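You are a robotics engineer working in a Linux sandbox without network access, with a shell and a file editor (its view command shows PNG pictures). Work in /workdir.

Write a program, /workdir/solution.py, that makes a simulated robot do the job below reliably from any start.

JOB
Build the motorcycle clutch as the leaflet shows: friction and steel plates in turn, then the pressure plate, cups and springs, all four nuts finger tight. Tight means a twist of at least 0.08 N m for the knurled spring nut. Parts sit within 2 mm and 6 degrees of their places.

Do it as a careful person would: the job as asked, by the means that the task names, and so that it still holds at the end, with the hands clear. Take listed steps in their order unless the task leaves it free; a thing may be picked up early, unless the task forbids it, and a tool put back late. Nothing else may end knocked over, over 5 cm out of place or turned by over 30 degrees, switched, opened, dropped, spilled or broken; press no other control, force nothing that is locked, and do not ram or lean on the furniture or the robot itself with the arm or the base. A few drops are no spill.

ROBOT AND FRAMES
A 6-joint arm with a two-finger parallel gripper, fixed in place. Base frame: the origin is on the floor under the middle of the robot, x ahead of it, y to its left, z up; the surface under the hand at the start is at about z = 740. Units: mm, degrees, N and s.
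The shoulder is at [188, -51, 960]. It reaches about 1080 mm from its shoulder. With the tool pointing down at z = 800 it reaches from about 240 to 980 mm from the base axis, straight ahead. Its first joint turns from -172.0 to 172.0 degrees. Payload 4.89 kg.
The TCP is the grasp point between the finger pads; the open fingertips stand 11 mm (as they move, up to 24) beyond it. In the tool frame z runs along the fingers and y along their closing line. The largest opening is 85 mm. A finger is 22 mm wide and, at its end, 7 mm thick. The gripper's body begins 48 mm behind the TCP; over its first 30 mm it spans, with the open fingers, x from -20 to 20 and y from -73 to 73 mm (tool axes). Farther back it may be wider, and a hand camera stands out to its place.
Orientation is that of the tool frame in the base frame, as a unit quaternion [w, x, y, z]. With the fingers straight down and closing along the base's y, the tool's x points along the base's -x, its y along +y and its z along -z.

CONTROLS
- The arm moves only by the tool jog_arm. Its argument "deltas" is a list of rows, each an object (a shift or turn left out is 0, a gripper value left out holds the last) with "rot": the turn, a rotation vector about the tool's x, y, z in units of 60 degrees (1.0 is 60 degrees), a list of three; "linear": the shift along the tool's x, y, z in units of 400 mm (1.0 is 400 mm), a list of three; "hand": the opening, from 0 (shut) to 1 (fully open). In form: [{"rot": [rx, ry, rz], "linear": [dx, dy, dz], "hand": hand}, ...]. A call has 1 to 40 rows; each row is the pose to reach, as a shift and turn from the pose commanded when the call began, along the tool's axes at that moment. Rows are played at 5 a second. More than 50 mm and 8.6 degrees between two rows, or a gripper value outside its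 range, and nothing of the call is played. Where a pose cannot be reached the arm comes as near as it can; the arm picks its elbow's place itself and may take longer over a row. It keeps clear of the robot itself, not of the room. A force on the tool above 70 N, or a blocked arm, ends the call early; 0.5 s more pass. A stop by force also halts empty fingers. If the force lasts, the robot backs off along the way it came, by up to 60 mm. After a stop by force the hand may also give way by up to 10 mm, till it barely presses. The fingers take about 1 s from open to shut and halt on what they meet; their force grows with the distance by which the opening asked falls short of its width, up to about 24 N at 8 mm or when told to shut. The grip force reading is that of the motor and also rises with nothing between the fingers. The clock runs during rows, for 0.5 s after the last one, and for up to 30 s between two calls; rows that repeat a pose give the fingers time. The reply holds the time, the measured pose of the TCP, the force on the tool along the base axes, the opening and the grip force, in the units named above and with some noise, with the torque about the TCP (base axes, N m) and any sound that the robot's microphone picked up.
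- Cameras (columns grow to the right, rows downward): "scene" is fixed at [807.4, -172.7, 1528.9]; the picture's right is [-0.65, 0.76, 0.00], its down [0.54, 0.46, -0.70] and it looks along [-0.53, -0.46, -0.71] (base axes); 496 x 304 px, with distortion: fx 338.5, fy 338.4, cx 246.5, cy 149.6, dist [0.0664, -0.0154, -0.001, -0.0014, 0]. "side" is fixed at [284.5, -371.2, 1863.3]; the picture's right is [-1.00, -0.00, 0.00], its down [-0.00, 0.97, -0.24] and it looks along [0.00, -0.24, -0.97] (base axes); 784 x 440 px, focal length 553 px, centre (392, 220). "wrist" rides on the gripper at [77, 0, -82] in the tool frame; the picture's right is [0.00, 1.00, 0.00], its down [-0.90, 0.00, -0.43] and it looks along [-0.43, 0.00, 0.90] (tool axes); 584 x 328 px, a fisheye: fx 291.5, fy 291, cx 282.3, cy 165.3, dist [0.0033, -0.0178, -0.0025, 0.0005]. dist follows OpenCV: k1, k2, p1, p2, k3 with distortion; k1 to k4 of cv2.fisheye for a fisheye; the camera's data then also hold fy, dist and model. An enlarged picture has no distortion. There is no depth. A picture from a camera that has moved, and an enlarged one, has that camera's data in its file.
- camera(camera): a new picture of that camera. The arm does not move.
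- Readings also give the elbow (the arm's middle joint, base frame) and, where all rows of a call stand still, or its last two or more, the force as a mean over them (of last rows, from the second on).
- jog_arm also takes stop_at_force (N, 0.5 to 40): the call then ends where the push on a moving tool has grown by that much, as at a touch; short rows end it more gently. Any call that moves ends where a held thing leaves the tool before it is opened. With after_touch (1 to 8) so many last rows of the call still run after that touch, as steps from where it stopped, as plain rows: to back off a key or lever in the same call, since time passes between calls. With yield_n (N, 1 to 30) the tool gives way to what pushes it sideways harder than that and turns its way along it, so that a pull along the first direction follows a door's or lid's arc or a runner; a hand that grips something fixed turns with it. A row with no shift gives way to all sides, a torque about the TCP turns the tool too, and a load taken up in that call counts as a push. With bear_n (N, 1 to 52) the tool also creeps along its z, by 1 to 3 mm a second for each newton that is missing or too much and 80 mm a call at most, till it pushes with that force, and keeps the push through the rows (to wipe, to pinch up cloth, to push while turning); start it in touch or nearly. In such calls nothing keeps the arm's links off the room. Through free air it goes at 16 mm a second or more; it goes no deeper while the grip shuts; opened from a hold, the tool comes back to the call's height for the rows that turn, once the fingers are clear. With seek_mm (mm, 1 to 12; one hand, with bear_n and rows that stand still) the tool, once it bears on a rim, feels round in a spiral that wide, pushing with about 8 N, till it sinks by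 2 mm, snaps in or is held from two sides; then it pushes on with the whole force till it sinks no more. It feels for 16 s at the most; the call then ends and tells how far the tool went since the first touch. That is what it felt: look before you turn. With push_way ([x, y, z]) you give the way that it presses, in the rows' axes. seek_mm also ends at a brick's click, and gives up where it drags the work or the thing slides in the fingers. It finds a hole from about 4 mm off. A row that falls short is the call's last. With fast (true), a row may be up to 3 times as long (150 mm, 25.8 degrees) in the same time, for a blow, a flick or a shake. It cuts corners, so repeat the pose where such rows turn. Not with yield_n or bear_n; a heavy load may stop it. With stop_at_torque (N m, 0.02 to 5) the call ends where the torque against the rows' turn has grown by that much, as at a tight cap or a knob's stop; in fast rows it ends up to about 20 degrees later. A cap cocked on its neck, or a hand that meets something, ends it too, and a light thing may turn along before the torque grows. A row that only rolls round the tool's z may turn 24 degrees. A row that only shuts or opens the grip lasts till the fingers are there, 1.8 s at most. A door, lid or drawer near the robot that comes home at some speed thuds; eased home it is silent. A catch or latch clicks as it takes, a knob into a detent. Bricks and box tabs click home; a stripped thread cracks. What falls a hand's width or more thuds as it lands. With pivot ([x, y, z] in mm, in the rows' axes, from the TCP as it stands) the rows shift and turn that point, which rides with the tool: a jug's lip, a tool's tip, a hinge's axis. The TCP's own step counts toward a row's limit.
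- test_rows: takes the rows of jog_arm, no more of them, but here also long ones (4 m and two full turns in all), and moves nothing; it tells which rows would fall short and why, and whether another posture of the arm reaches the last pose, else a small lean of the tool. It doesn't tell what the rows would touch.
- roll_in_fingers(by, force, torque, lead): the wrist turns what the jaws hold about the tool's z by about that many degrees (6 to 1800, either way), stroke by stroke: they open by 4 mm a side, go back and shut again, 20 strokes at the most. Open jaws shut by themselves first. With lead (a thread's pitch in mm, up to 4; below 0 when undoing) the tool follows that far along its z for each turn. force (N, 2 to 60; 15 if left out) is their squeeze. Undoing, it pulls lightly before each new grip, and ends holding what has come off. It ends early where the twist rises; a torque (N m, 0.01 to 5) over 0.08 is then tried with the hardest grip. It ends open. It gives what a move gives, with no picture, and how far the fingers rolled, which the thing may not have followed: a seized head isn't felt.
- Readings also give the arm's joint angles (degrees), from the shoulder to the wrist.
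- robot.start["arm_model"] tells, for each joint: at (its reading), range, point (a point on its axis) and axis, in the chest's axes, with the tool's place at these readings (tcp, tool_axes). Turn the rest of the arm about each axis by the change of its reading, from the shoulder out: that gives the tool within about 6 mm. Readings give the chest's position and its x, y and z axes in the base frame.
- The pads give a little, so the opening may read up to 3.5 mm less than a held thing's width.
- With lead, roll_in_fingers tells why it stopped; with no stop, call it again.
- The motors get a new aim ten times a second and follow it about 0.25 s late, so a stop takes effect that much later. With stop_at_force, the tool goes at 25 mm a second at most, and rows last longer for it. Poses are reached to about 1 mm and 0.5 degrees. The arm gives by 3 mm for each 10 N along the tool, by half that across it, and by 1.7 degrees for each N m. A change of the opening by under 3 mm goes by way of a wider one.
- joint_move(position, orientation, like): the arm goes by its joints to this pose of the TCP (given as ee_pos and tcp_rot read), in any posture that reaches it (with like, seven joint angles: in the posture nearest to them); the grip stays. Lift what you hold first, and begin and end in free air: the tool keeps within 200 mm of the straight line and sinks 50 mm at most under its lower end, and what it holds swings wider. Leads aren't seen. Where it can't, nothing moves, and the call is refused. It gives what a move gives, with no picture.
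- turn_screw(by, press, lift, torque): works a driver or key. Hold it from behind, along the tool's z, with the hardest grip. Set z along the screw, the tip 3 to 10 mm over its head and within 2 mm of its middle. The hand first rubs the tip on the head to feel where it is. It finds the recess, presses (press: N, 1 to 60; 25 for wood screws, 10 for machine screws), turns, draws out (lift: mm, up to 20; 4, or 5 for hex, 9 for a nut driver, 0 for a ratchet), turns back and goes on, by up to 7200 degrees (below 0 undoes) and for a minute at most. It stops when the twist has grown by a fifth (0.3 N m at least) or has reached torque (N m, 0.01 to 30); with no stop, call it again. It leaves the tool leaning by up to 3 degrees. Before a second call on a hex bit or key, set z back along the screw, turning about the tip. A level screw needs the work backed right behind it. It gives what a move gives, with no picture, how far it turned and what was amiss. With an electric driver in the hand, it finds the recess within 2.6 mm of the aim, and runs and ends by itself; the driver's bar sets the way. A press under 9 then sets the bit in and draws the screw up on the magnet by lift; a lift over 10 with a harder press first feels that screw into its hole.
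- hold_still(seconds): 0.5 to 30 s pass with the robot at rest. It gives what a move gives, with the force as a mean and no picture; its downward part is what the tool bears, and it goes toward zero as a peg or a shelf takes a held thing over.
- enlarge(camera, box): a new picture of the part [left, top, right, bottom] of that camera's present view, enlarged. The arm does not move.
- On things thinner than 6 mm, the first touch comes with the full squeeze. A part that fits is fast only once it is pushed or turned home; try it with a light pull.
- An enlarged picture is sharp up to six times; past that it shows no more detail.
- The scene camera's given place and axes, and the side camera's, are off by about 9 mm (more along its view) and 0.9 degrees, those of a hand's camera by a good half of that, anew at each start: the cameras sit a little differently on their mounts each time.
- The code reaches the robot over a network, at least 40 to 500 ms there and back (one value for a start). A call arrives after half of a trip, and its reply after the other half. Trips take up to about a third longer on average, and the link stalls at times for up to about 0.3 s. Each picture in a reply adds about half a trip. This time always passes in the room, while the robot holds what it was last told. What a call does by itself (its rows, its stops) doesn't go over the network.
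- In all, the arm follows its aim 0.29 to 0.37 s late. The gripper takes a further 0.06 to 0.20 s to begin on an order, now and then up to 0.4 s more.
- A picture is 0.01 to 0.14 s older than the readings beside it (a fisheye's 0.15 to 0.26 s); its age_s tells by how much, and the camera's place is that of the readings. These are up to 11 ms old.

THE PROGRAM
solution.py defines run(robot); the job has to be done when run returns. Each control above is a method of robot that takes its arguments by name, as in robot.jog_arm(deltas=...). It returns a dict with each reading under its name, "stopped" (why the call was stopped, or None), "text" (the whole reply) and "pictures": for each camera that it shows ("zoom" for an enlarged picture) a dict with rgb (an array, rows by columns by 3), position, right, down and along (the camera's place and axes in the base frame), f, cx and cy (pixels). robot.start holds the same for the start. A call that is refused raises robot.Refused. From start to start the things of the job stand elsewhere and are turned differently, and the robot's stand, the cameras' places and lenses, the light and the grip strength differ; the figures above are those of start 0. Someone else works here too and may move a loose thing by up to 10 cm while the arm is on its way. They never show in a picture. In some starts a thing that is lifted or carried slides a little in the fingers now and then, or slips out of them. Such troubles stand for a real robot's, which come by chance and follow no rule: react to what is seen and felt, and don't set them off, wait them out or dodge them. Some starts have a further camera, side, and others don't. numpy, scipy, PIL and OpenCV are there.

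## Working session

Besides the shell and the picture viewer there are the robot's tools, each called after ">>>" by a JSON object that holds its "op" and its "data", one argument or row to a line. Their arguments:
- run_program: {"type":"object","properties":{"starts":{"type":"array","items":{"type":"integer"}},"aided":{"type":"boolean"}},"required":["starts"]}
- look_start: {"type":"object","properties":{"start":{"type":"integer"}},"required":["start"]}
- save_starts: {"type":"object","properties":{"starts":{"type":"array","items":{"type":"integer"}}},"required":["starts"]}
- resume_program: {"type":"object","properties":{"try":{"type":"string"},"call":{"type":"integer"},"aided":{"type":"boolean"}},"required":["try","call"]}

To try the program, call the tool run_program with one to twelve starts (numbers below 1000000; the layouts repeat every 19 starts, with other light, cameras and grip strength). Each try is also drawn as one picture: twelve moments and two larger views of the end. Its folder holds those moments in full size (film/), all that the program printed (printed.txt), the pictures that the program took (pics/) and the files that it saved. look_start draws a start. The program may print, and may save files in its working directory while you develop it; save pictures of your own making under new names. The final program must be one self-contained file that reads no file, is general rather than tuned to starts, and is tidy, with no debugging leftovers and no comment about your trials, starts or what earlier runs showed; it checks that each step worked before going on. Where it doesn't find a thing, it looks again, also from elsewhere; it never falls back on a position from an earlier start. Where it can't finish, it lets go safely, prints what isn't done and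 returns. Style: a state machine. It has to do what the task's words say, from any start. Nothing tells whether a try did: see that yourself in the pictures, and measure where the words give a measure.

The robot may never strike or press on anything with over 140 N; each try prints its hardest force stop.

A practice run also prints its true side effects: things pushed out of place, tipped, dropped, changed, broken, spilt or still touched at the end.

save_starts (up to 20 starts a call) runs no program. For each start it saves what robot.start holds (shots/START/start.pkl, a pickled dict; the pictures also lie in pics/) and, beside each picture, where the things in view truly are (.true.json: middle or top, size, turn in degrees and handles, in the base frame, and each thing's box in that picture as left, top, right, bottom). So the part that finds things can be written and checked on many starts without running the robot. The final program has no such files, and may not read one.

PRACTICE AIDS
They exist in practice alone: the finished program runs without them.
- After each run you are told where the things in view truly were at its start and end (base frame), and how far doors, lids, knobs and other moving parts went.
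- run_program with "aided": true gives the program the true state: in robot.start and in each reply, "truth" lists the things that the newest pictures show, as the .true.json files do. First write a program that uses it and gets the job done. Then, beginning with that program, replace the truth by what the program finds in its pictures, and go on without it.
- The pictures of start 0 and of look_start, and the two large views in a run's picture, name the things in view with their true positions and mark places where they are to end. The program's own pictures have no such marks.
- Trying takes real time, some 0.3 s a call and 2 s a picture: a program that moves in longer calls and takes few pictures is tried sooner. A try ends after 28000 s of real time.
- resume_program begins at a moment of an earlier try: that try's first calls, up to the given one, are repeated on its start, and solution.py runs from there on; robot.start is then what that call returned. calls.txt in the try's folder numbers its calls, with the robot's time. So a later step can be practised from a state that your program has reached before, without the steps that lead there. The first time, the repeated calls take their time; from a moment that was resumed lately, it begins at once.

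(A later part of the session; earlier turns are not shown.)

```bash
cd /workdir && wc -l src/*.py && cat src/10_geometry.py src/20_robot_model.py
```

```text
   90 src/10_geometry.py
   88 src/20_robot_model.py
  286 src/30_vision.py
  123 src/40_basket.py
  184 src/50_parts.py
  159 src/55_finding.py
  190 src/60_bench.py
  146 src/70_arm.py
 1266 total
"""Builds the motorcycle clutch: plates, pressure plate, cups, springs and nuts.

The hand camera is calibrated on the clutch basket; every part is then found by fitting its
edges in enlarged pictures, on the bench, in the fingers and again in its place.
Units are mm, degrees, N and N m; poses are 4 x 4 matrices in the base frame.
"""
import copy
import itertools

import cv2
import numpy as np
from scipy.optimize import least_squares
from scipy.spatial import cKDTree
from scipy.spatial.transform import Rotation

UP = np.array([0.0, 0.0, 1.0])
ROUGH_BENCH_Z = 740.0


class Trouble(Exception):
    """A step did not work; the state machine looks again and has another go."""


# ---------------------------------------------------------------- geometry

def turn(vector):
    return Rotation.from_rotvec(vector, degrees=True).as_matrix()


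def turn_vector(matrix):
    return Rotation.from_matrix(matrix).as_rotvec(degrees=True)


def rot_z(angle):
    return turn([0.0, 0.0, angle])


def heading(angle):
    return np.array([np.cos(np.radians(angle)), np.sin(np.radians(angle)), 0.0])


def bearing(vector):
    return float(np.degrees(np.arctan2(vector[1], vector[0])))


def wrap(angle, period=360.0):
    return (angle + period / 2) % period - period / 2


def pose(position=(0.0, 0.0, 0.0), rotation=None):
    frame = np.eye(4)
    frame[:3, 3] = position
    if rotation is not None:
        frame[:3, :3] = rotation
    return frame


def inverse(frame):
    return pose(-frame[:3, :3].T @ frame[:3, 3], frame[:3, :3].T)


def apply(frame, points):
    return np.asarray(points, float) @ frame[:3, :3].T + frame[:3, 3]


def shifted(frame, offset):
    return pose(frame[:3, 3] + offset, frame[:3, :3])


def tilt_of(frame):
    return float(np.degrees(np.arccos(np.clip(frame[2, 2], -1, 1))))


def yaw_of(frame):
    return bearing([frame[0, 0] + frame[1, 1], frame[1, 0] - frame[0, 1]])


def span(a, b):
    """Horizontal distance between two points."""
    return float(np.hypot(a[0] - b[0], a[1] - b[1]))


def between(a, b, share):
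    rotation = a[:3, :3] @ turn(turn_vector(a[:3, :3].T @ b[:3, :3]) * share)
    return pose(a[:3, 3] + (b[:3, 3] - a[:3, 3]) * share, rotation)


def tool_down(yaw, lean=0.0):
    """Tool axes with the fingers down, closing across `yaw`, leaning about the closing line."""
    return rot_z(yaw) @ np.diag([-1.0, 1.0, -1.0]) @ turn([0.0, lean, 0.0])


# ---------------------------------------------------------------- the robot's shape and reach

SHOULDER = np.array([60.0, 0.0, 960.0])
UPPER_ARM, FOREARM, SIDE_OFFSET, WRIST_OFFSET, TOOL_LENGTH = 425.0, 392.0, 134.0, 100.0, 242.0
POST = np.array([-97.0, -168.0])
MAX_OPENING, FINGER_HALF = 85.0, 11.0


def tip_length(opening):
    """How far the fingertips stand beyond the TCP."""
    return 11.0 + np.sqrt(57.5 ** 2 - (opening / 2 - 5.5) ** 2) - 44.1


def finger_boxes(opening):
    """The gripper as boxes (half width, inner y, outer y, near z, far z) of its +y side."""
    y, tip = opening / 2, tip_length(opening)
    return [(11.0, y, y + 7.5, tip - 38, tip),
            (8.0, y, y + 15.0, tip - 38, tip - 6),
            (20.0, max(y - 8, 0.0), y + 24.0, tip - 60, tip - 36),
            (15.0, y, 0.5 * y + 52.0, tip - 85, tip - 43)]


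def hand_boxes(opening, squeezed):
    """The same for the whole hand, with the room that the fingers close over, as (low, high)."""
    reach = tip_length(squeezed) - tip_length(opening)
    boxes = [[(-half, min(inner, squeezed / 2), near), (half, outer, far + reach)]
             for half, inner, outer, near, far in finger_boxes(opening)]
    return np.array(boxes + [[(-38, -73, -80), (38, 73, -48)], [(50, -30, -115), (105, 30, -65)],
                             [(-65, -65, -310), (65, 65, -80)]], float)


def box_corners(boxes):
    """The corners of the boxes and of their mirror images in y."""
    corners = np.array([corner for box in boxes for corner in itertools.product(*box.T)])
    return np.vstack([corners, corners * [1, -1, 1]])


def arm_coordinates(frames):
    """Per pose: first joint, wrist radius, TCP height, two leans and the last joint."""
    frames = np.asarray(frames).reshape(-1, 4, 4)
    x, z = frames[:, :3, 0], frames[:, :3, 2]
    wrist = frames[:, :3, 3] - z * TOOL_LENGTH - SHOULDER
    radius = np.sqrt(np.maximum(wrist[:, 0] ** 2 + wrist[:, 1] ** 2 - SIDE_OFFSET ** 2, 1.0))
    first = np.arctan2(wrist[:, 1], wrist[:, 0]) - np.arctan2(SIDE_OFFSET, radius)
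    outward = np.stack([np.cos(first), np.sin(first), 0 * first], 1)
    left = np.cross(UP, outward)
    link = np.cross(z, left)
    link /= np.linalg.norm(link, axis=1, keepdims=True)
    pitch = np.arctan2(link[:, 2], (link * outward).sum(1))
    roll = np.arcsin(np.clip((z * left).sum(1), -1, 1))
    last = np.arctan2((np.cross(x, link) * z).sum(1), -(link * x).sum(1))
    return np.stack([np.degrees(first), radius, frames[:, 2, 3],
                     np.degrees(pitch), np.degrees(roll), np.degrees(last)], 1)


def frames_from(coordinates):
    """The inverse of arm_coordinates."""
    first, radius, height, pitch, roll, last = np.atleast_2d(coordinates).T
    base = Rotation.from_euler('z', first[:, None], degrees=True).as_matrix()
    hand = Rotation.from_euler('YXZ', np.stack([-pitch, -roll, last], 1), degrees=True).as_matrix()
    frames = np.tile(np.eye(4), (len(first), 1, 1))
    frames[:, :3, :3] = base @ tool_down(0) @ hand
    frames[:, :3, 3] = (SHOULDER + base[:, :, 0] * radius[:, None] + base[:, :, 1] * SIDE_OFFSET
                        + frames[:, :3, 2] * TOOL_LENGTH)
    frames[:, 2, 3] = height
    return frames


def reach_margin(frames):
    """Per pose, roughly in mm: room to the arm's limits and to the post on its stand."""
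    frames = np.asarray(frames).reshape(-1, 4, 4)
    first, radius, height, pitch, _, last = arm_coordinates(frames).T
    out = radius - WRIST_OFFSET * np.cos(np.radians(pitch))
    up = (height - frames[:, 2, 2] * TOOL_LENGTH - SHOULDER[2]
          - WRIST_OFFSET * np.sin(np.radians(pitch)))
    distance = np.hypot(out, up)
    cosine = (UPPER_ARM ** 2 + distance ** 2 - FOREARM ** 2) / (2 * UPPER_ARM * distance)
    elbow = UPPER_ARM * np.cos(np.arctan2(up, out) + np.arccos(np.clip(cosine, -1, 1)))
    share = np.linspace(0, 1, 15)
    along = elbow[:, None] + (out - elbow)[:, None] * share
    post = POST - SHOULDER[:2]
    c, s = np.cos(np.radians(first))[:, None], np.sin(np.radians(first))[:, None]
    gap = np.hypot(post[0] * c + post[1] * s - along, post[1] * c - post[0] * s - 7.0)
    past_post = (gap - 102.0 - 10.0 * np.minimum(1, 8 * share)).min(1)
    return np.min([past_post, UPPER_ARM + FOREARM - 7.0 - distance, out - 160.0,
                   2 * (168.0 - abs(last)), 5 * (first + 142.0), 5 * (165.0 - first)], 0)
```

```bash
cd /workdir && cat src/30_vision.py src/40_basket.py
```

```text
# ---------------------------------------------------------------- pictures

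def camera_frame(picture):
    axes = np.stack([picture['right'], picture['down'], picture['along']], 1).astype(float)
    u, _, v = np.linalg.svd(axes)
    return pose(np.asarray(picture['position'], float), u @ v)


def lens_project(picture, points):
    """Pixels of points given in the camera's own frame."""
    x, y, z = points[..., 0], points[..., 1], points[..., 2]
    k = picture.get('dist')
    if picture.get('model') == 'fisheye':
        radius = np.maximum(np.hypot(x, y), 1e-9)
        angle = np.arctan2(radius, z)
        scale = angle * np.polyval([k[3], k[2], k[1], k[0], 1.0], angle ** 2) / radius
    else:
        scale = 1 / np.maximum(z, 1e-3)
        if k is not None:
            square = np.minimum((x * x + y * y) * scale ** 2, 1.5)
            scale = scale * (1 + k[0] * square + k[1] * square ** 2)
    return np.stack([picture['cx'] + picture['f'] * x * scale,
                     picture['cy'] + picture.get('fy', picture['f']) * y * scale], -1)


def sample(image, pixels, border=cv2.BORDER_REPLICATE):
    pixels = np.asarray(pixels, np.float32)
    grid = pixels if pixels.ndim == 3 else pixels[None]
    values = cv2.remap(image, grid[..., 0], grid[..., 1], cv2.INTER_LINEAR, borderMode=border)
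    return values if pixels.ndim == 3 else values[0]


class View:
    """A picture with its camera's pose; for the hand camera also with the tool's pose."""

    def __init__(self, picture, mount_error=None, tool=None, opening=0.0, tint=1.0):
        self.picture = picture
        self.given = camera_frame(picture)
        self.camera = self.given if mount_error is None else self.given @ mount_error
        self.tool = tool
        self.opening = opening
        balanced = np.minimum(np.asarray(picture['rgb']) / tint, 255 / np.max(tint))
        self.rgb = cv2.GaussianBlur(balanced.astype(np.float32), (0, 0), 0.7)
        self.free = self._outside_hand()
        self._fields = {}

    def _outside_hand(self):
        free = np.zeros(self.rgb.shape[:2], np.uint8)
        free[2:-2, 2:-2] = 1
        if self.tool is not None:
            for (half, inner, outer, near, far), side in itertools.product(
                    finger_boxes(self.opening), (-1, 1)):
                corners = itertools.product((-half, half + 1), (side * (inner - 0.5), side * (outer + 1)),
                                            (near, far + 0.5))
                pixels = np.clip(self.project(apply(self.tool, list(corners))), -2e4, 2e4)
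                cv2.fillConvexPoly(free, cv2.convexHull(pixels.astype(np.int32)), 0)
        return free

    @property
    def origin(self):
        return self.camera[:3, 3]

    def from_tool(self):
        """The same view with the tool frame in place of the base frame."""
        view = copy.copy(self)
        view.camera, view.tool = inverse(self.tool) @ self.camera, np.eye(4)
        return view

    def edge_field(self, blur):
        """Per pixel, the way an edge runs there (as a doubled angle), scaled by its clarity."""
        level = int(round(2 * np.log2(max(blur, 0.5))))
        if not self._fields:
            light = cv2.GaussianBlur(np.log(self.rgb + 20), (0, 0), 0.8)
            gx, gy = cv2.Sobel(light, -1, 1, 0) / 8, cv2.Sobel(light, -1, 0, 1) / 8
            size = (gx * gx + gy * gy).mean(2) + 0.02 ** 2
            self._fields[None] = (np.dstack([(gx * gx - gy * gy).mean(2), (2 * gx * gy).mean(2)])
                                  * (self.free / size)[..., None])
        if level not in self._fields:
            self._fields[level] = cv2.GaussianBlur(self._fields[None], (0, 0), 2 ** (level / 2))
        return self._fields[level]

    def project(self, points):
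        return lens_project(self.picture, (np.asarray(points, float) - self.origin) @ self.camera[:3, :3])

    def pixels_per_mm(self, point):
        return self.picture['f'] / max((point - self.origin) @ self.camera[:3, 2], 1.0)

    def sees(self, points):
        return sample(self.free, self.project(points), cv2.BORDER_CONSTANT) > 0

    def hues(self, points):
        return hues(sample(self.rgb, self.project(points)))


class Chart:
    """A view redrawn as seen from straight above a plane."""

    def __init__(self, view, frame, half, step):
        self.frame, self.step = frame, step
        self.count = int(half / step)
        ticks = np.arange(-self.count, self.count + 1) * step
        self.x, self.y = np.meshgrid(ticks, ticks)
        pixels = view.project(apply(frame, np.stack([self.x, self.y, 0 * self.x], -1)))
        shrink = step * view.pixels_per_mm(frame[:3, 3])
        source = cv2.GaussianBlur(view.rgb, (0, 0), 0.4 * shrink) if shrink > 1.5 else view.rgb
        self.rgb = sample(source, pixels)
        self.seen = sample(view.free, pixels, cv2.BORDER_CONSTANT) > 0

    def grid(self, half):
        ticks = np.arange(-int(half / self.step), int(half / self.step) + 1) * self.step
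        return np.meshgrid(ticks, ticks)


def correlate(image, kernel):
    return cv2.filter2D(image.astype(np.float32), -1, kernel.astype(np.float32),
                        borderType=cv2.BORDER_CONSTANT)


def peaks(score, floor, spacing):
    """(score, row, column) of the local maxima, best first."""
    size = 2 * int(spacing) + 1
    rows, columns = np.nonzero((score >= cv2.dilate(score, np.ones((size, size)))) & (score > floor))
    return sorted(zip(score[rows, columns].tolist(), rows, columns), reverse=True)


def shares(rgb):
    """Each channel's share of the brightness."""
    return np.moveaxis((rgb + 4) / (rgb.sum(-1, keepdims=True) + 12), -1, 0)


def hues(rgb):
    """How much redder than green and how much greener than blue, and how light."""
    red, green, blue = np.moveaxis(rgb + 4, -1, 0)
    return np.log(red / green), np.log(green / blue), green


def soft(value, low, high):
    return np.clip((value - low) / (high - low), 0, 1)


# ---------------------------------------------------------------- edge models and their fitting

def arc(radius, z, start=0.0, end=360.0, count=48):
    """Edge samples, each a point and its tangent."""
    angle = np.radians(start + (end - start) * (np.arange(count) + 0.5) / count)
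    c, s, way = np.cos(angle), np.sin(angle), np.sign(end - start)
    return np.stack([radius * c, radius * s, 0 * c + z, -s * way, c * way, 0 * c], 1)


def line(start, end, count):
    start, way = np.array(start, float), np.subtract(end, start)
    points = start + np.outer((np.arange(count) + 0.5) / count, way)
    return np.hstack([points, np.tile(way / np.linalg.norm(way), (count, 1))])


def moved(frame, edges):
    return np.hstack([apply(frame, edges[:, :3]), edges[:, 3:] @ frame[:3, :3].T])


def around(edges, count, start=0.0):
    edges = np.vstack(edges)
    return np.vstack([moved(pose(rotation=rot_z(start + 360 * k / count)), edges) for k in range(count)])


def edge_pixels(view, edges):
    """Where the edge samples lie in the picture, and their normals there."""
    pixels = view.project(edges[:, :3])
    way = view.project(edges[:, :3] + 0.1 * edges[:, 3:]) - pixels
    way /= np.maximum(np.linalg.norm(way, axis=1, keepdims=True), 1e-9)
    return pixels, np.stack([-way[:, 1], way[:, 0]], 1)


def find_edges(view, edges, reach):
    """Seeks each edge along its normal: the pixels found, the normals, and which were found."""
    pixels, normals = edge_pixels(view, edges)
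    steps = np.arange(-np.ceil(reach) - 1.5, np.ceil(reach) + 1.51, 0.5)
    across = pixels[:, None] + normals[:, None] * steps[None, :, None]
    along = (normals[:, ::-1] * [1, -1])[:, None]
    profile = sum(sample(view.rgb, across + along * offset) for offset in (-1.5, 0, 1.5)) / 3
    change, steps = profile[:, 2:] - profile[:, :-2], steps[1:-1]
    strength = np.linalg.norm(change, axis=2)
    middle = strength[:, 1:-1]
    crest = (middle >= strength[:, :-2]) & (middle >= strength[:, 2:])
    best = np.argmax(crest * np.sqrt(middle) * np.exp(-0.5 * (steps[1:-1] / reach) ** 2), 1) + 1
    rows = np.arange(len(best))
    before, top, after = (strength[rows, best + k] for k in (-1, 0, 1))
    offset = steps[best] + 0.25 * (before - after) / np.minimum(before - 2 * top + after, -1e-6)
    found = crest[rows, best - 1] & (top > 3.0 + 0.01 * profile.mean((1, 2)))
    return pixels + normals * np.where(found, offset, 0)[:, None], normals, found


def nudged(frame, step):
    return pose(frame[:3, 3] + step[:3], turn(step[3:]) @ frame[:3, :3])


def doubled(normals):
    return np.stack([normals[:, 0] ** 2 - normals[:, 1] ** 2, 2 * normals[:, 0] * normals[:, 1]], 1)


def facing_edges(view, model, frame):
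    return model.edges(apply(inverse(frame), view.origin))


def edge_support(view, model, frame, steps, blur):
    """How well the picture's edges bear out the model, for each small step from `frame`."""
    edges = moved(frame, facing_edges(view, model, frame))
    edges = edges[::1 + len(edges) // 300]
    pixels, normals = edge_pixels(view, edges)
    ways = [unit + 0 * edges[:, :3] for unit in np.eye(3)]
    ways += [np.cross(np.radians(unit), edges[:, :3] - frame[:3, 3]) for unit in np.eye(3)]
    slope = np.stack([view.project(edges[:, :3] + way) - pixels for way in ways])
    values = sample(view.edge_field(blur), pixels + np.tensordot(steps, slope, 1), cv2.BORDER_CONSTANT)
    return values.reshape(len(steps), -1) @ doubled(normals).ravel() / len(edges)


def sweep(view, model, frame, offsets, blur=1.0):
    """The same for shifts of any length."""
    edges = moved(frame, facing_edges(view, model, frame))
    edges = edges[::1 + len(edges) // 120]
    values = sample(view.edge_field(blur), view.project(edges[None, :, :3] + offsets[:, None]),
                    cv2.BORDER_CONSTANT)
    return values.reshape(len(offsets), -1) @ doubled(edge_pixels(view, edges)[1]).ravel() / len(edges)


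def search_pose(view, model, start, sigma, rounds=8, draws=400):
    """Seeks the pose within about `sigma` (mm, degrees) of `start` by narrowing random draws."""
    random = np.random.default_rng(0)
    sigma = np.asarray(sigma, float)
    mean, spread = np.zeros(6), np.diag(sigma ** 2)
    scale = view.pixels_per_mm(start[:3, 3])
    for k in range(rounds):
        steps = random.multivariate_normal(np.zeros(6), spread, draws * (4 if k == 0 else 1))
        blur = np.clip(0.25 * scale * np.sqrt(spread[0, 0] + spread[1, 1]), 0.7, 4.0)
        score = edge_support(view, model, nudged(start, mean), steps, blur)
        score -= 0.002 * (((mean + steps) / sigma) ** 2).sum(1)
        best = steps[np.argsort(-score)[:24]]
        weight = np.linspace(1, 0.1, len(best)) ** 2
        mean = mean + np.average(best, 0, weight)
        spread = 0.9 * np.cov(best.T, aweights=weight) + 0.1 * spread
    return nudged(start, mean)


class EdgeMatch:
    """A model's visible edges, each paired with the nearest edge of a picture."""

    def __init__(self, view, model, frame, reach):
        edges = facing_edges(view, model, frame)
        seen = view.sees(apply(frame, edges[:, :3]))
        self.view, self.edges, self.in_view = view, edges[seen], seen.mean()
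        self.scale = view.pixels_per_mm(frame[:3, 3])
        self.window = max(1.5, reach * max(self.scale, 2.0))
        if len(self.edges) < 12:
            self.edges = edges
        self.target, self.normals, found = find_edges(view, moved(frame, self.edges), self.window)
        self.found = found & (seen.sum() >= 12)

    def misfit(self, frame):
        return ((self.view.project(apply(frame, self.edges[:, :3])) - self.target) * self.normals).sum(1)

    def agreement(self, frame):
        return float(np.mean(self.found & (abs(self.misfit(frame)) < max(0.9, 0.3 * self.scale))))


def fit_pose(views, model, start, sigma):
    """Fits a model's pose to the views, `sigma` (mm, degrees) holding it to `start`.

    Returns the pose and the share of the visible edges that agree with it in the last view.
    """
    frame = search_pose(views[-1], model, start, sigma)
    step = np.r_[frame[:3, 3] - start[:3, 3], turn_vector(frame[:3, :3] @ start[:3, :3].T)]
    prior = 1 / np.square(sigma)
    for reach in (0.9, 0.6, 0.5):
        matches = [EdgeMatch(view, model, frame, reach) for view in views]
        for _ in range(3):
            curve, pull = np.diag(prior), prior * step
            trials = [nudged(start, step + 0.01 * unit) for unit in np.eye(6)]
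            for match in matches:
                error = match.misfit(frame)
                slope = np.stack([match.misfit(trial) - error for trial in trials]) / 0.01
                weight = match.found / (1 + (error / (0.6 * match.window)) ** 2) ** 2 / max(match.scale, 2.0)
                curve, pull = curve + (slope * weight) @ slope.T, pull + (slope * weight) @ error
            step = step - np.linalg.solve(curve, pull)
            frame = nudged(start, step)
    return frame, matches[-1].agreement(frame)


# ---------------------------------------------------------------- the basket (origin on the bench)

FLOOR_Z, HUB_Z, WALL_Z, STUD_Z = 32.0, 55.1, 61.6, 81.6
WALL_IN, WALL_OUT, SLOT_HALF = 65.0, 70.1, 7.3
HUB_IN, GROOVE_R, SPLINE_R, GROOVE_HALF = 42.5, 45.3, 49.0, 5.45
BASE_HALF, BASE_Z, GEAR_R, GEAR_Z, STUD_CIRCLE = 75.0, 7.0, 80.0, 27.0, 30.9


def inside_basket(points):
    x, y, z = points[..., 0], points[..., 1], points[..., 2]
    r = np.hypot(x, y)
    aside = abs(r * np.sin(np.radians(wrap(np.degrees(np.arctan2(y, x)), 45.0))))
    skin = 0.3
    top = WALL_Z - 0.5 - 2 * np.maximum(0, np.maximum(WALL_IN + 2 - r, SLOT_HALF + 2.5 - aside))
    wall = (r > WALL_IN + skin) & (aside > SLOT_HALF + skin) & (z < top)
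    spline = (r < SPLINE_R - skin) & (aside > GROOVE_HALF + skin) & (z < HUB_Z - 2.5)
    hub = (r > HUB_IN + skin) & (z < HUB_Z - skin) & ((r < GROOVE_R - skin) | spline)
    corner = STUD_CIRCLE / np.sqrt(2)
    stud = (np.hypot(abs(x) - corner, abs(y) - corner) < 3.3) & (z < STUD_Z - 1)
    return (r < WALL_OUT - skin) & (wall | (z < FLOOR_Z - skin)) | hub | stud


def unhidden(edges, eye, solid, length=110.0):
    """The edges that `solid`, a test on points, does not hide from the eye."""
    way = eye - edges[:, :3]
    way /= np.linalg.norm(way, axis=1, keepdims=True)
    marks = np.arange(0.9, length, 0.9)[None, :, None]
    return edges[~solid(edges[:, None, :3] + way[:, None] * marks).any(1)]


class Basket:
    def __init__(self):
        outer, inner = (np.sqrt(r * r - SLOT_HALF ** 2) for r in (WALL_OUT, WALL_IN))
        spline = np.sqrt(SPLINE_R ** 2 - GROOVE_HALF ** 2)
        sector = [arc(WALL_IN, FLOOR_Z + 0.2, 8, 37, 8), arc(WALL_OUT, FLOOR_Z + 0.2, -4.5, 4.5, 3),
                  arc(SPLINE_R, FLOOR_Z + 0.2, 8.5, 36.5, 6), arc(HUB_IN, HUB_Z, 0, 45, 8),
                  arc(GROOVE_R, HUB_Z, -4, 4, 2)]
        for side in (-1, 1):
            slot, groove = side * SLOT_HALF, side * GROOVE_HALF
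            sector += [line((outer, slot, 35), (outer, slot, 55), 4),
                       line((inner, slot, 35), (inner, slot, 55), 4),
                       line((spline, groove, 35), (spline, groove, 51), 3),
                       line((65.5, slot, FLOOR_Z), (69, slot, FLOOR_Z), 2)]
        self.all = np.vstack([around(sector, 8), arc(5.5, 47.8, count=16),
                              around([arc(1.8, STUD_Z, count=8) + [STUD_CIRCLE, 0, 0, 0, 0, 0]], 4, 45)])

    def edges(self, eye):
        return unhidden(self.all, eye, inside_basket)


def spot_basket(view, middle, half, step):
    """Places where a dark hub stands on a blue square amid wood: (score, pose), best first."""
    chart = Chart(view, pose([middle[0], middle[1], ROUGH_BENCH_Z + BASE_Z]), half, step)
    hub = Chart(view, pose([middle[0], middle[1], ROUGH_BENCH_Z + 45]), half, step)
    red, green, blue = shares(chart.rgb)
    light = chart.rgb.mean(2)
    x, y = chart.grid(150)
    r = np.hypot(x, y)

    def mean_over(image, zone):
        return correlate(image * chart.seen, zone) / np.maximum(correlate(chart.seen, zone), 0.3 * zone.sum())

    level = mean_over(light, (r > 110) & (r < 150)) + 1
    wood = soft(red - blue, 0.04, 0.1)
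    plate = soft(blue - red, 0.0, 0.12) * soft(blue - green, 0.0, 0.06) * soft(light / level, 0.9, 0.7)
    dark = soft(mean_over(hub.rgb.mean(2), (r > 18) & (r < 42)) / level, 0.75, 0.35)
    evidence = dark * mean_over(plate, (r > 75) & (r < 103)) * mean_over(wood, (r > 105) & (r < 140)) * hub.seen
    found = []
    for _, row, column in peaks(np.maximum(evidence, 0), 0.004, 80 / step)[:5]:
        near = (np.hypot(chart.x - chart.x[row, column], chart.y - chart.y[row, column]) < 20) * dark
        best = (0.0, None)
        for yaw in np.arange(0, 90, 3.0):
            c, s, _ = heading(yaw)
            square = np.maximum(abs(x * c + y * s), abs(y * c - x * s))
            corners = (square < BASE_HALF) & (r > GEAR_R)
            border = (square > BASE_HALF + 2) & (square < BASE_HALF + 14) & (r > GEAR_R)
            window = np.s_[max(row - len(x), 0):row + len(x), max(column - len(x), 0):column + len(x)]
            score = near[window] * correlate((plate - 0.2 * wood)[window] * chart.seen[window],
                                             corners / corners.sum() - border / border.sum())
            at = np.unravel_index(score.argmax(), score.shape)
            if score[at] > best[0]:
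                place = apply(chart.frame, [chart.x[window][at], chart.y[window][at], -BASE_Z])
                best = (score[at], pose(place, rot_z(yaw)))
        if best[1] is not None:
            found.append((best[0] * np.sqrt(evidence[row, column]), best[1]))
    return sorted(found, key=lambda entry: -entry[0])


def tint_of(views, fits):
    """The camera's colour cast, from the basket's bare metal floor."""
    colours = np.vstack([sample(view.rgb, view.project(apply(fit, unhidden(
        arc(57.0, FLOOR_Z), apply(inverse(fit), view.origin), inside_basket)[:, :3])))
        for view, fit in zip(views, fits)])
    return np.median(colours / colours.mean(1, keepdims=True), 0)


def solve_mount(views, fits, model):
    """The hand camera's mount error and the basket's pose that explain all the views."""
    start = pose(fits[0][:3, 3], rot_z(yaw_of(fits[0])))
    sets = [model.edges(apply(inverse(fit), view.origin)) for view, fit in zip(views, fits)]
    sets = [edges[view.sees(apply(fit, edges[:, :3]))] for view, fit, edges in zip(views, fits, sets)]

    def unpack(v):
        return pose(v[:3], turn(v[3:6])), nudged(start, np.r_[v[6:9], 0, 0, v[9]])

    def misfit(v):
        error, basket = unpack(v)
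        parts = [v[:6] / [12, 12, 12, 2, 2, 2]]
        for view, edges, (target, normals, found) in zip(views, sets, matches):
            local = apply(inverse(view.given @ error) @ basket, edges[:, :3])
            parts.append(((lens_project(view.picture, local) - target) * normals).sum(1)[found])
        return np.concatenate(parts)

    values = np.zeros(10)
    for scale in (3.0, 0.6, 0.5):
        matches = [find_edges(view, moved(fit, edges), 2.0) for view, fit, edges in zip(views, fits, sets)]
        result = least_squares(misfit, values, loss='soft_l1' if scale > 1 else 'cauchy', f_scale=scale)
        values = result.x
        error, basket = unpack(values)
        fits = [view.camera @ inverse(view.given @ error) @ basket for view in views]
    return error, basket, float(np.median(abs(result.fun)))
```

```bash
cd /workdir && cat src/50_parts.py src/55_finding.py
```

```text
# ---------------------------------------------------------------- the parts (origin under their middle)

def ring_points(inner, outer, z, spacing=2.5):
    radii = np.linspace(inner, outer, 1 + int(np.ceil((outer - inner) / spacing)))
    return np.vstack([arc(r, z, count=max(1, int(2 * np.pi * r / spacing)))[:, :3] for r in radii])


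def tube_points(radius, low, high, spacing=2.5):
    heights = np.linspace(low, high, 1 + int(np.ceil((high - low) / spacing)))
    return np.vstack([ring_points(radius, radius, z, spacing) for z in heights])


def copies(points, count, start=0.0):
    return np.vstack([points @ rot_z(start + 360 * k / count).T for k in range(count)])


class Kind:
    """What is known of one sort of part: its shape, its colour and where the fingers hold it."""
    flips, lean_sink = False, 2.5

    def colour(self, view, frame):
        """The share of the part's visible skin that has its colour."""
        points = apply(frame, self.patches(apply(inverse(frame), view.origin)))
        points = points[view.sees(points)] if len(points) else points
        if len(points) < 4:
            return 0.0
        return float(np.mean(self.has_colour(*view.hues(points))))

    @staticmethod
    def has_colour(redness, yellowness, light):
        return (abs(redness) < 0.06) & (abs(yellowness) < 0.11)


class Plate(Kind):
    period, flips, sinks = 45.0, True, (5.5, 4.0, 2.5)

    def edges(self, eye):
        return self.outline

    def patches(self, eye):
        return arc(57.0, self.height, count=24)[:, :3]

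    def contacts(self):
        """Per grip, the point between the pads, with y along their closing line."""
        middle = pose([0.0, self.grip_radius, self.height / 2])
        return [pose(rotation=rot_z(45 * k)) @ middle @ pose(rotation=rot_z(side))
                for k in range(8) for side in (0, 180)]


class FrictionPlate(Plate):
    name, radius, height, width, grip_radius = 'friction plate', 70.0, 4.0, 19.7, 59.9

    def __init__(self):
        pad = [arc(63.2, 4.0, 2, 13, 3), arc(51.2, 4.0, 2, 13, 2)]
        pad += [line((53, side, 4.0), (62, side, 4.0), 2) for side in (-0.9, 0.9)]
        tab = [line((69.8, -5.5, 3.6), (69.8, 5.5, 3.6), 4)]
        tab += [line((64.5, side, 3.6), (69.3, side, 3.6), 3) for side in (-6.5, 6.5)]
        self.outline = np.vstack([around(pad, 24), around(tab, 8)])
        ends = np.array(list(itertools.product((66.0, 70.0), (-6.5, -2, 2, 6.5), [4.0])))
        self.shell = np.vstack([ring_points(50, 63.3, 4.0, 3.0), copies(ends, 8)])

    @staticmethod
    def has_colour(redness, yellowness, light):
        return (redness > 0.14) & (redness < 0.7) & (yellowness > 0.3 * redness) & (yellowness < 1.3 * redness)


class SteelPlate(Plate):
    name, radius, height, width, grip_radius = 'steel plate', 63.0, 2.3, 16.4, 54.6

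    def __init__(self):
        z = 1.1
        sector = [arc(62.95, z, 0, 45, 11), arc(50.1, z, 7, 38, 7), line((46.4, -4, z), (46.4, 4, z), 5)]
        sector += [line((46.8, side, z), (49.4, side, z), 3) for side in (-4.5, 4.5)]
        self.outline = around(sector, 8)
        ends = np.array(list(itertools.product([46.3], (-4.5, 0, 4.5), [2.3])))
        self.shell = np.vstack([ring_points(50, 63, 2.3, 3.0), copies(ends, 8)])


class Knob:
    """The hexagon on the pressure plate."""
    outline = around([line((8.6, -4, 15.6), (8.6, 4, 15.6), 5)], 6)

    def edges(self, eye):
        foot = around([line((9.3, -4.5, 4.2), (9.3, 4.5, 4.2), 4)], 6)
        outward = np.cross(foot[:, 3:], UP)
        return np.vstack([self.outline, foot[((eye - foot[:, :3]) * outward).sum(1) > 0]])


class PressurePlate(Kind):
    name, radius, height, width = 'pressure plate', 63.0, 22.0, 18.7
    period, sinks, lean_sink, disc, knob_top = 90.0, (4.5,), 0.3, 4.2, 15.7

    def __init__(self):
        hole = arc(10.85, self.disc, count=24) + [STUD_CIRCLE, 0, 0, 0, 0, 0]
        self.outline = np.vstack([arc(62.6, self.disc, count=96), around([hole], 4, 45)])
        self.shell = np.vstack([ring_points(12, 63, self.disc, 3.5), tube_points(10.5, 8, self.knob_top),
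                                ring_points(0, 8, self.knob_top), ring_points(0, 4, self.height)])

    def edges(self, eye):
        return unhidden(self.outline, eye, lambda p: (np.hypot(p[..., 0], p[..., 1]) < 11) & (p[..., 2] < 17), 40)

    def patches(self, eye):
        return arc(50.0, self.disc, count=24)[:, :3]

    @staticmethod
    def has_colour(redness, yellowness, light):
        return (redness > 0.25) & (yellowness < 0.3 * redness)

    def contacts(self):
        return [pose([0, 0, self.disc + 6.0], rot_z(30 + 60 * k)) for k in range(6)]


class Round(Kind):
    """A part with an axis of revolution: `tubes` (inner, outer, low, high) make up its body."""
    period = 15.0

    def __init__(self):
        self.circles = np.vstack([arc(r, z, count=int(8 + 2.6 * r)) for r, z in self.rims])
        self.shell = np.vstack([part for inner, outer, low, high in self.tubes for part in
                                (tube_points(outer, low, high, 2.0), ring_points(0, outer, high),
                                 ring_points(0, outer, low))])

    def solid(self, points):
        r, z = np.hypot(points[..., 0], points[..., 1]), points[..., 2]
        return np.any([(r > inner + 0.3) & (r < outer - 0.3) & (z > low + 0.2) & (z < high - 0.2)
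                       for inner, outer, low, high in self.tubes], 0)

    def edges(self, eye):
        edges = [self.circles]
        off_axis = np.hypot(eye[0], eye[1])
        for radius, low, high in self.flanks:
            count = int((high - low) * off_axis / np.linalg.norm(eye) / 2)
            for side in (-1, 1) if count and off_axis > radius else ():
                foot = radius * heading(bearing(eye) + side * np.degrees(np.arccos(radius / off_axis)))
                edges.append(line(foot + low * UP, foot + high * UP, count))
        return unhidden(np.vstack(edges), eye, self.solid, 36)

    def patches(self, eye):
        points = np.vstack([arc(r, z, count=16) for r, z in self.skin])
        return unhidden(points, eye, self.solid, 36)[:, :3]

    def contacts(self):
        return [pose([0, 0, self.grip_height], rot_z(self.period * k)) for k in range(24)]


class Cup(Round):
    name, radius, height, width, grip_height, sinks = 'cup', 13.0, 20.1, 26.0, 19.2, (4.0,)
    tubes = ((8.2, 10.1, 0.0, 18.9), (9.0, 13.0, 18.4, 20.1), (3.8, 10.1, 0.0, 1.7))
    rims = ((12.95, 20.1), (9.3, 20.1), (3.8, 1.7), (10.0, 0.5), (8.0, 1.7))
    flanks = ((10.1, 1.5, 17.5),)
    skin = ((11.2, 20.1), (6.0, 1.7), (7.0, 0.0))


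class Spring(Round):
    name, radius, height, width, grip_height, sinks = 'spring', 7.8, 30.0, 15.6, 25.5, (4.5,)
    flips = True
    tubes = ((5.3, 7.8, 1.0, 29.0),)
    rims = ((7.7, 28.5), (5.4, 28.5), (7.6, 1.5), (5.4, 1.5))
    flanks = ((7.5, 2.0, 28.0),)
    skin = ((6.6, 29.0), (6.6, 1.0), (7.7, 22.0), (7.7, 15.0), (7.7, 8.0))

    @staticmethod
    def has_colour(redness, yellowness, light):
        return (redness < -0.08) & (yellowness > 0.14)


class Nut(Round):
    name, radius, height, width, grip_height, sinks = 'nut', 9.2, 12.2, 18.4, 8.8, (3.5,)
    flips = True
    tubes = ((3.3, 9.2, 1.0, 11.2), (3.6, 8.5, 0.0, 12.2))
    rims = ((8.5, 12.2), (3.7, 12.2), (8.9, 0.6), (3.7, 0.0))
    flanks = ((9.15, 1.5, 10.7),)
    skin = ((6.0, 12.2), (6.0, 0.0), (9.2, 6.0))

    @staticmethod
    def has_colour(redness, yellowness, light):
        return (redness > -0.06) & (yellowness > np.where(light > 215, 0.04, 0.36))


FRICTION, STEEL, PRESSURE = FrictionPlate(), SteelPlate(), PressurePlate()
CUP, SPRING, NUT = Cup(), Spring(), Nut()
BASKET, KNOB = Basket(), Knob()


# ---------------------------------------------------------------- finding parts

class Part:
    """A part's kind and pose, with the view that it was last seen in."""

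    def __init__(self, kind, frame, view=None, score=0.0):
        self.kind, self.frame, self.view, self.score = kind, frame, view, score
        self.failures = 0

    @property
    def middle(self):
        return apply(self.frame, [0, 0, self.kind.height / 2])

    @property
    def shell(self):
        return apply(self.frame, self.kind.shell)


class Outline:
    """A model whose edges are the same from everywhere."""

    def __init__(self, *edges):
        self.outline = np.vstack(edges)

    def edges(self, eye):
        return self.outline


RING = Outline(arc(63.0, 0.0, count=36), arc(50.6, 0.0, count=30))
DISC = Outline(arc(62.6, 0.0, count=48))
RAIL = Outline(line((-2.6, -80, 0), (-2.6, 80, 0), 40), line((2.6, 80, 0), (2.6, -80, 0), 40))
RAIL_Z, MAT_Z = 12.8, 3.5


def candidates(view, model, stance, reach, blur, floor):
    """(support, pose) wherever the model's edges show, within `reach` on the level of `stance`."""
    step = 1.5 * blur / view.pixels_per_mm(stance[:3, 3])
    ticks = np.arange(-reach, reach, step)
    x, y = np.meshgrid(ticks, ticks)
    offsets = np.stack([x, y, 0 * x], -1)
    worth = view.sees(offsets + stance[:3, 3])
    if isinstance(model, Round):
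        size = int(2 * model.radius * view.pixels_per_mm(stance[:3, 3])) | 1
        busy = cv2.blur(np.linalg.norm(view.edge_field(0.5), axis=2), (size, size))
        worth &= sample(busy, view.project(offsets + apply(stance, [0, 0, model.height / 2]))) > 0.12
    tiles = np.floor(x / 70) * 100 + np.floor(y / 70)
    score = np.zeros(x.shape, np.float32)
    for tile in np.unique(tiles[worth]):
        chosen = worth & (tiles == tile)
        middle = offsets[chosen].mean(0)
        score[chosen] = sweep(view, model, shifted(stance, middle), offsets[chosen] - middle, blur)
    return [(support, shifted(stance, offsets[row, column]))
            for support, row, column in peaks(score, floor, 10 / step)]


def best_turn(view, model, frame, angles):
    turned = [frame @ pose(rotation=rot_z(angle)) for angle in angles]
    return max(turned, key=lambda trial: sweep(view, model, trial, np.zeros((1, 3)), 1.5)[0])


def confirm(view, kind, frame, sigma):
    """The part, if its fitted edges and its colour bear it out."""
    if kind.colour(view, frame) < 0.25:
        return None
    frame, agreement = fit_pose([view], kind, frame, sigma)
    colour = kind.colour(view, frame)
    support = sweep(view, kind, frame, np.zeros((1, 3)))[0]
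    score = support * agreement * colour
    return Part(kind, frame, view, score) if agreement > 0.45 and colour > 0.4 and score > 0.15 else None


def same_place(a, b):
    return isinstance(a.kind, Round) == isinstance(b.kind, Round) and span(a.middle, b.middle) < 13


def distinct(parts):
    """The best of the parts that claim the same place."""
    kept = []
    for part in sorted(filter(None, parts), key=lambda part: -part.score):
        if not any(same_place(part, other) for other in kept):
            kept.append(part)
    return kept


def is_wood(redness, yellowness, light):
    return (redness + yellowness > 0.2) & (redness < 0.25)


def is_mat(redness, yellowness, light):
    return (redness < -0.04) & (abs(yellowness) < 0.1)


def find_plates(view, spot, reach, allowed, heights=(5.0, 15.0)):
    """Friction, steel and pressure plates that lie about level within `reach` of a spot on the bench."""
    found = []
    for model, kinds, lift, floor in ((RING, (FRICTION, STEEL), 0.0, 0.13), (DISC, (PRESSURE,), 4.0, 0.13)):
        seen = sorted((entry for height in heights
                       for entry in candidates(view, model, pose(spot + (height + lift) * UP), reach, 2.0, floor)),
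                      key=lambda entry: -entry[0])
        for (_, frame), kind in itertools.product(seen[:24], kinds):
            frame = shifted(frame, -kind.outline[0, 2] * UP)
            if (allowed(frame[:3, 3]) and kind.colour(view, frame) > 0.3
                    and not any(part and span(part.middle, frame[:3, 3]) < 16 for part in found)):
                frame = best_turn(view, kind, frame, np.arange(0, kind.period, 2.5))
                found.append(confirm(view, kind, frame, [2.5, 2.5, 6, 4, 4, 1.5]))
    return distinct(found)


def find_small(view, spot, reach, allowed, kinds=(CUP, SPRING, NUT)):
    """Cups, springs and nuts that stand upright within `reach` of a spot."""
    found = []
    for kind in kinds:
        for _, frame in candidates(view, kind, pose(spot), reach, 1.2, 0.22):
            if allowed(frame[:3, 3]):
                if is_mat(*view.hues(apply(frame, arc(kind.radius + 5, 0)[:, :3]))).mean() > 0.5:
                    way = view.origin - frame[:3, 3]
                    frame = shifted(frame, way * MAT_Z / way[2])
                found.append(confirm(view, kind, frame, [1, 1, 0.4, 0.3, 0.3, 0.1]))
    return distinct(found)


def find_rails(view, bench, point):
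    """The poses of the rails that run over a mat near this point."""
    frame = pose([point[0], point[1], bench[2, 3] + RAIL_Z], bench[:3, :3])
    offsets = np.arange(-90, 90.1, 0.5)[:, None] * bench[:3, 0]
    support = sweep(view, RAIL, frame, offsets, 0.7).astype(np.float32)
    rails = [shifted(frame, offsets[column]) for _, _, column in peaks(support[None], 0.22, 40)]
    sides = [line((x, -80, -8), (x, 80, -8), 30)[:, :3] for x in (-9, 9)]
    return [rail for rail in rails if all(is_mat(*view.hues(apply(rail, side))).mean() > 0.25 for side in sides)]


def find_leaflet(views, bench):
    """The middle of the leaflet's foot, with y pointing away from it, and its half width."""
    middle, half, step = bench @ pose([0, -170, 0]), 480, 3.0
    votes = 0
    for view in views:
        chart = Chart(view, middle, half, step)
        votes = votes + chart.seen * np.where(is_wood(*hues(chart.rgb)), 1.0, -1.0)
    wood = np.sign(votes).astype(np.float32)
    x, y = chart.grid(180)
    best = (0.7, None)
    for yaw in np.arange(-24, 24.1, 1.5):
        c, s, _ = heading(yaw)
        along, ahead = x * c + y * s, y * c - x * s
        bands = [(abs(along) < 150) & (ahead * side > 0) & (ahead * side < 24) for side in (1, -1)]
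        score = correlate(wood, bands[0] / bands[0].sum() - bands[1] / bands[1].sum())
        score *= (abs(chart.x) < 250) & (abs(chart.y) < 90)
        at = np.unravel_index(score.argmax(), score.shape)
        if score[at] > best[0]:
            best = (score[at], pose([chart.x[at], chart.y[at], 0], rot_z(yaw)))
    if best[1] is None:
        return None
    ticks = np.arange(-330, 331, step)
    band = apply(best[1], np.stack(np.broadcast_arrays(ticks, -np.arange(6, 30, step)[:, None], 0), -1))
    bare = ticks[sample(wood, band[..., :2] / step + chart.count).mean(0) > 0.7]
    left, right = bare[bare < -100].max(initial=-330), bare[bare > 100].min(initial=330)
    return middle @ best[1] @ pose([(left + right) / 2, 0, 0]), (right - left) / 2
```

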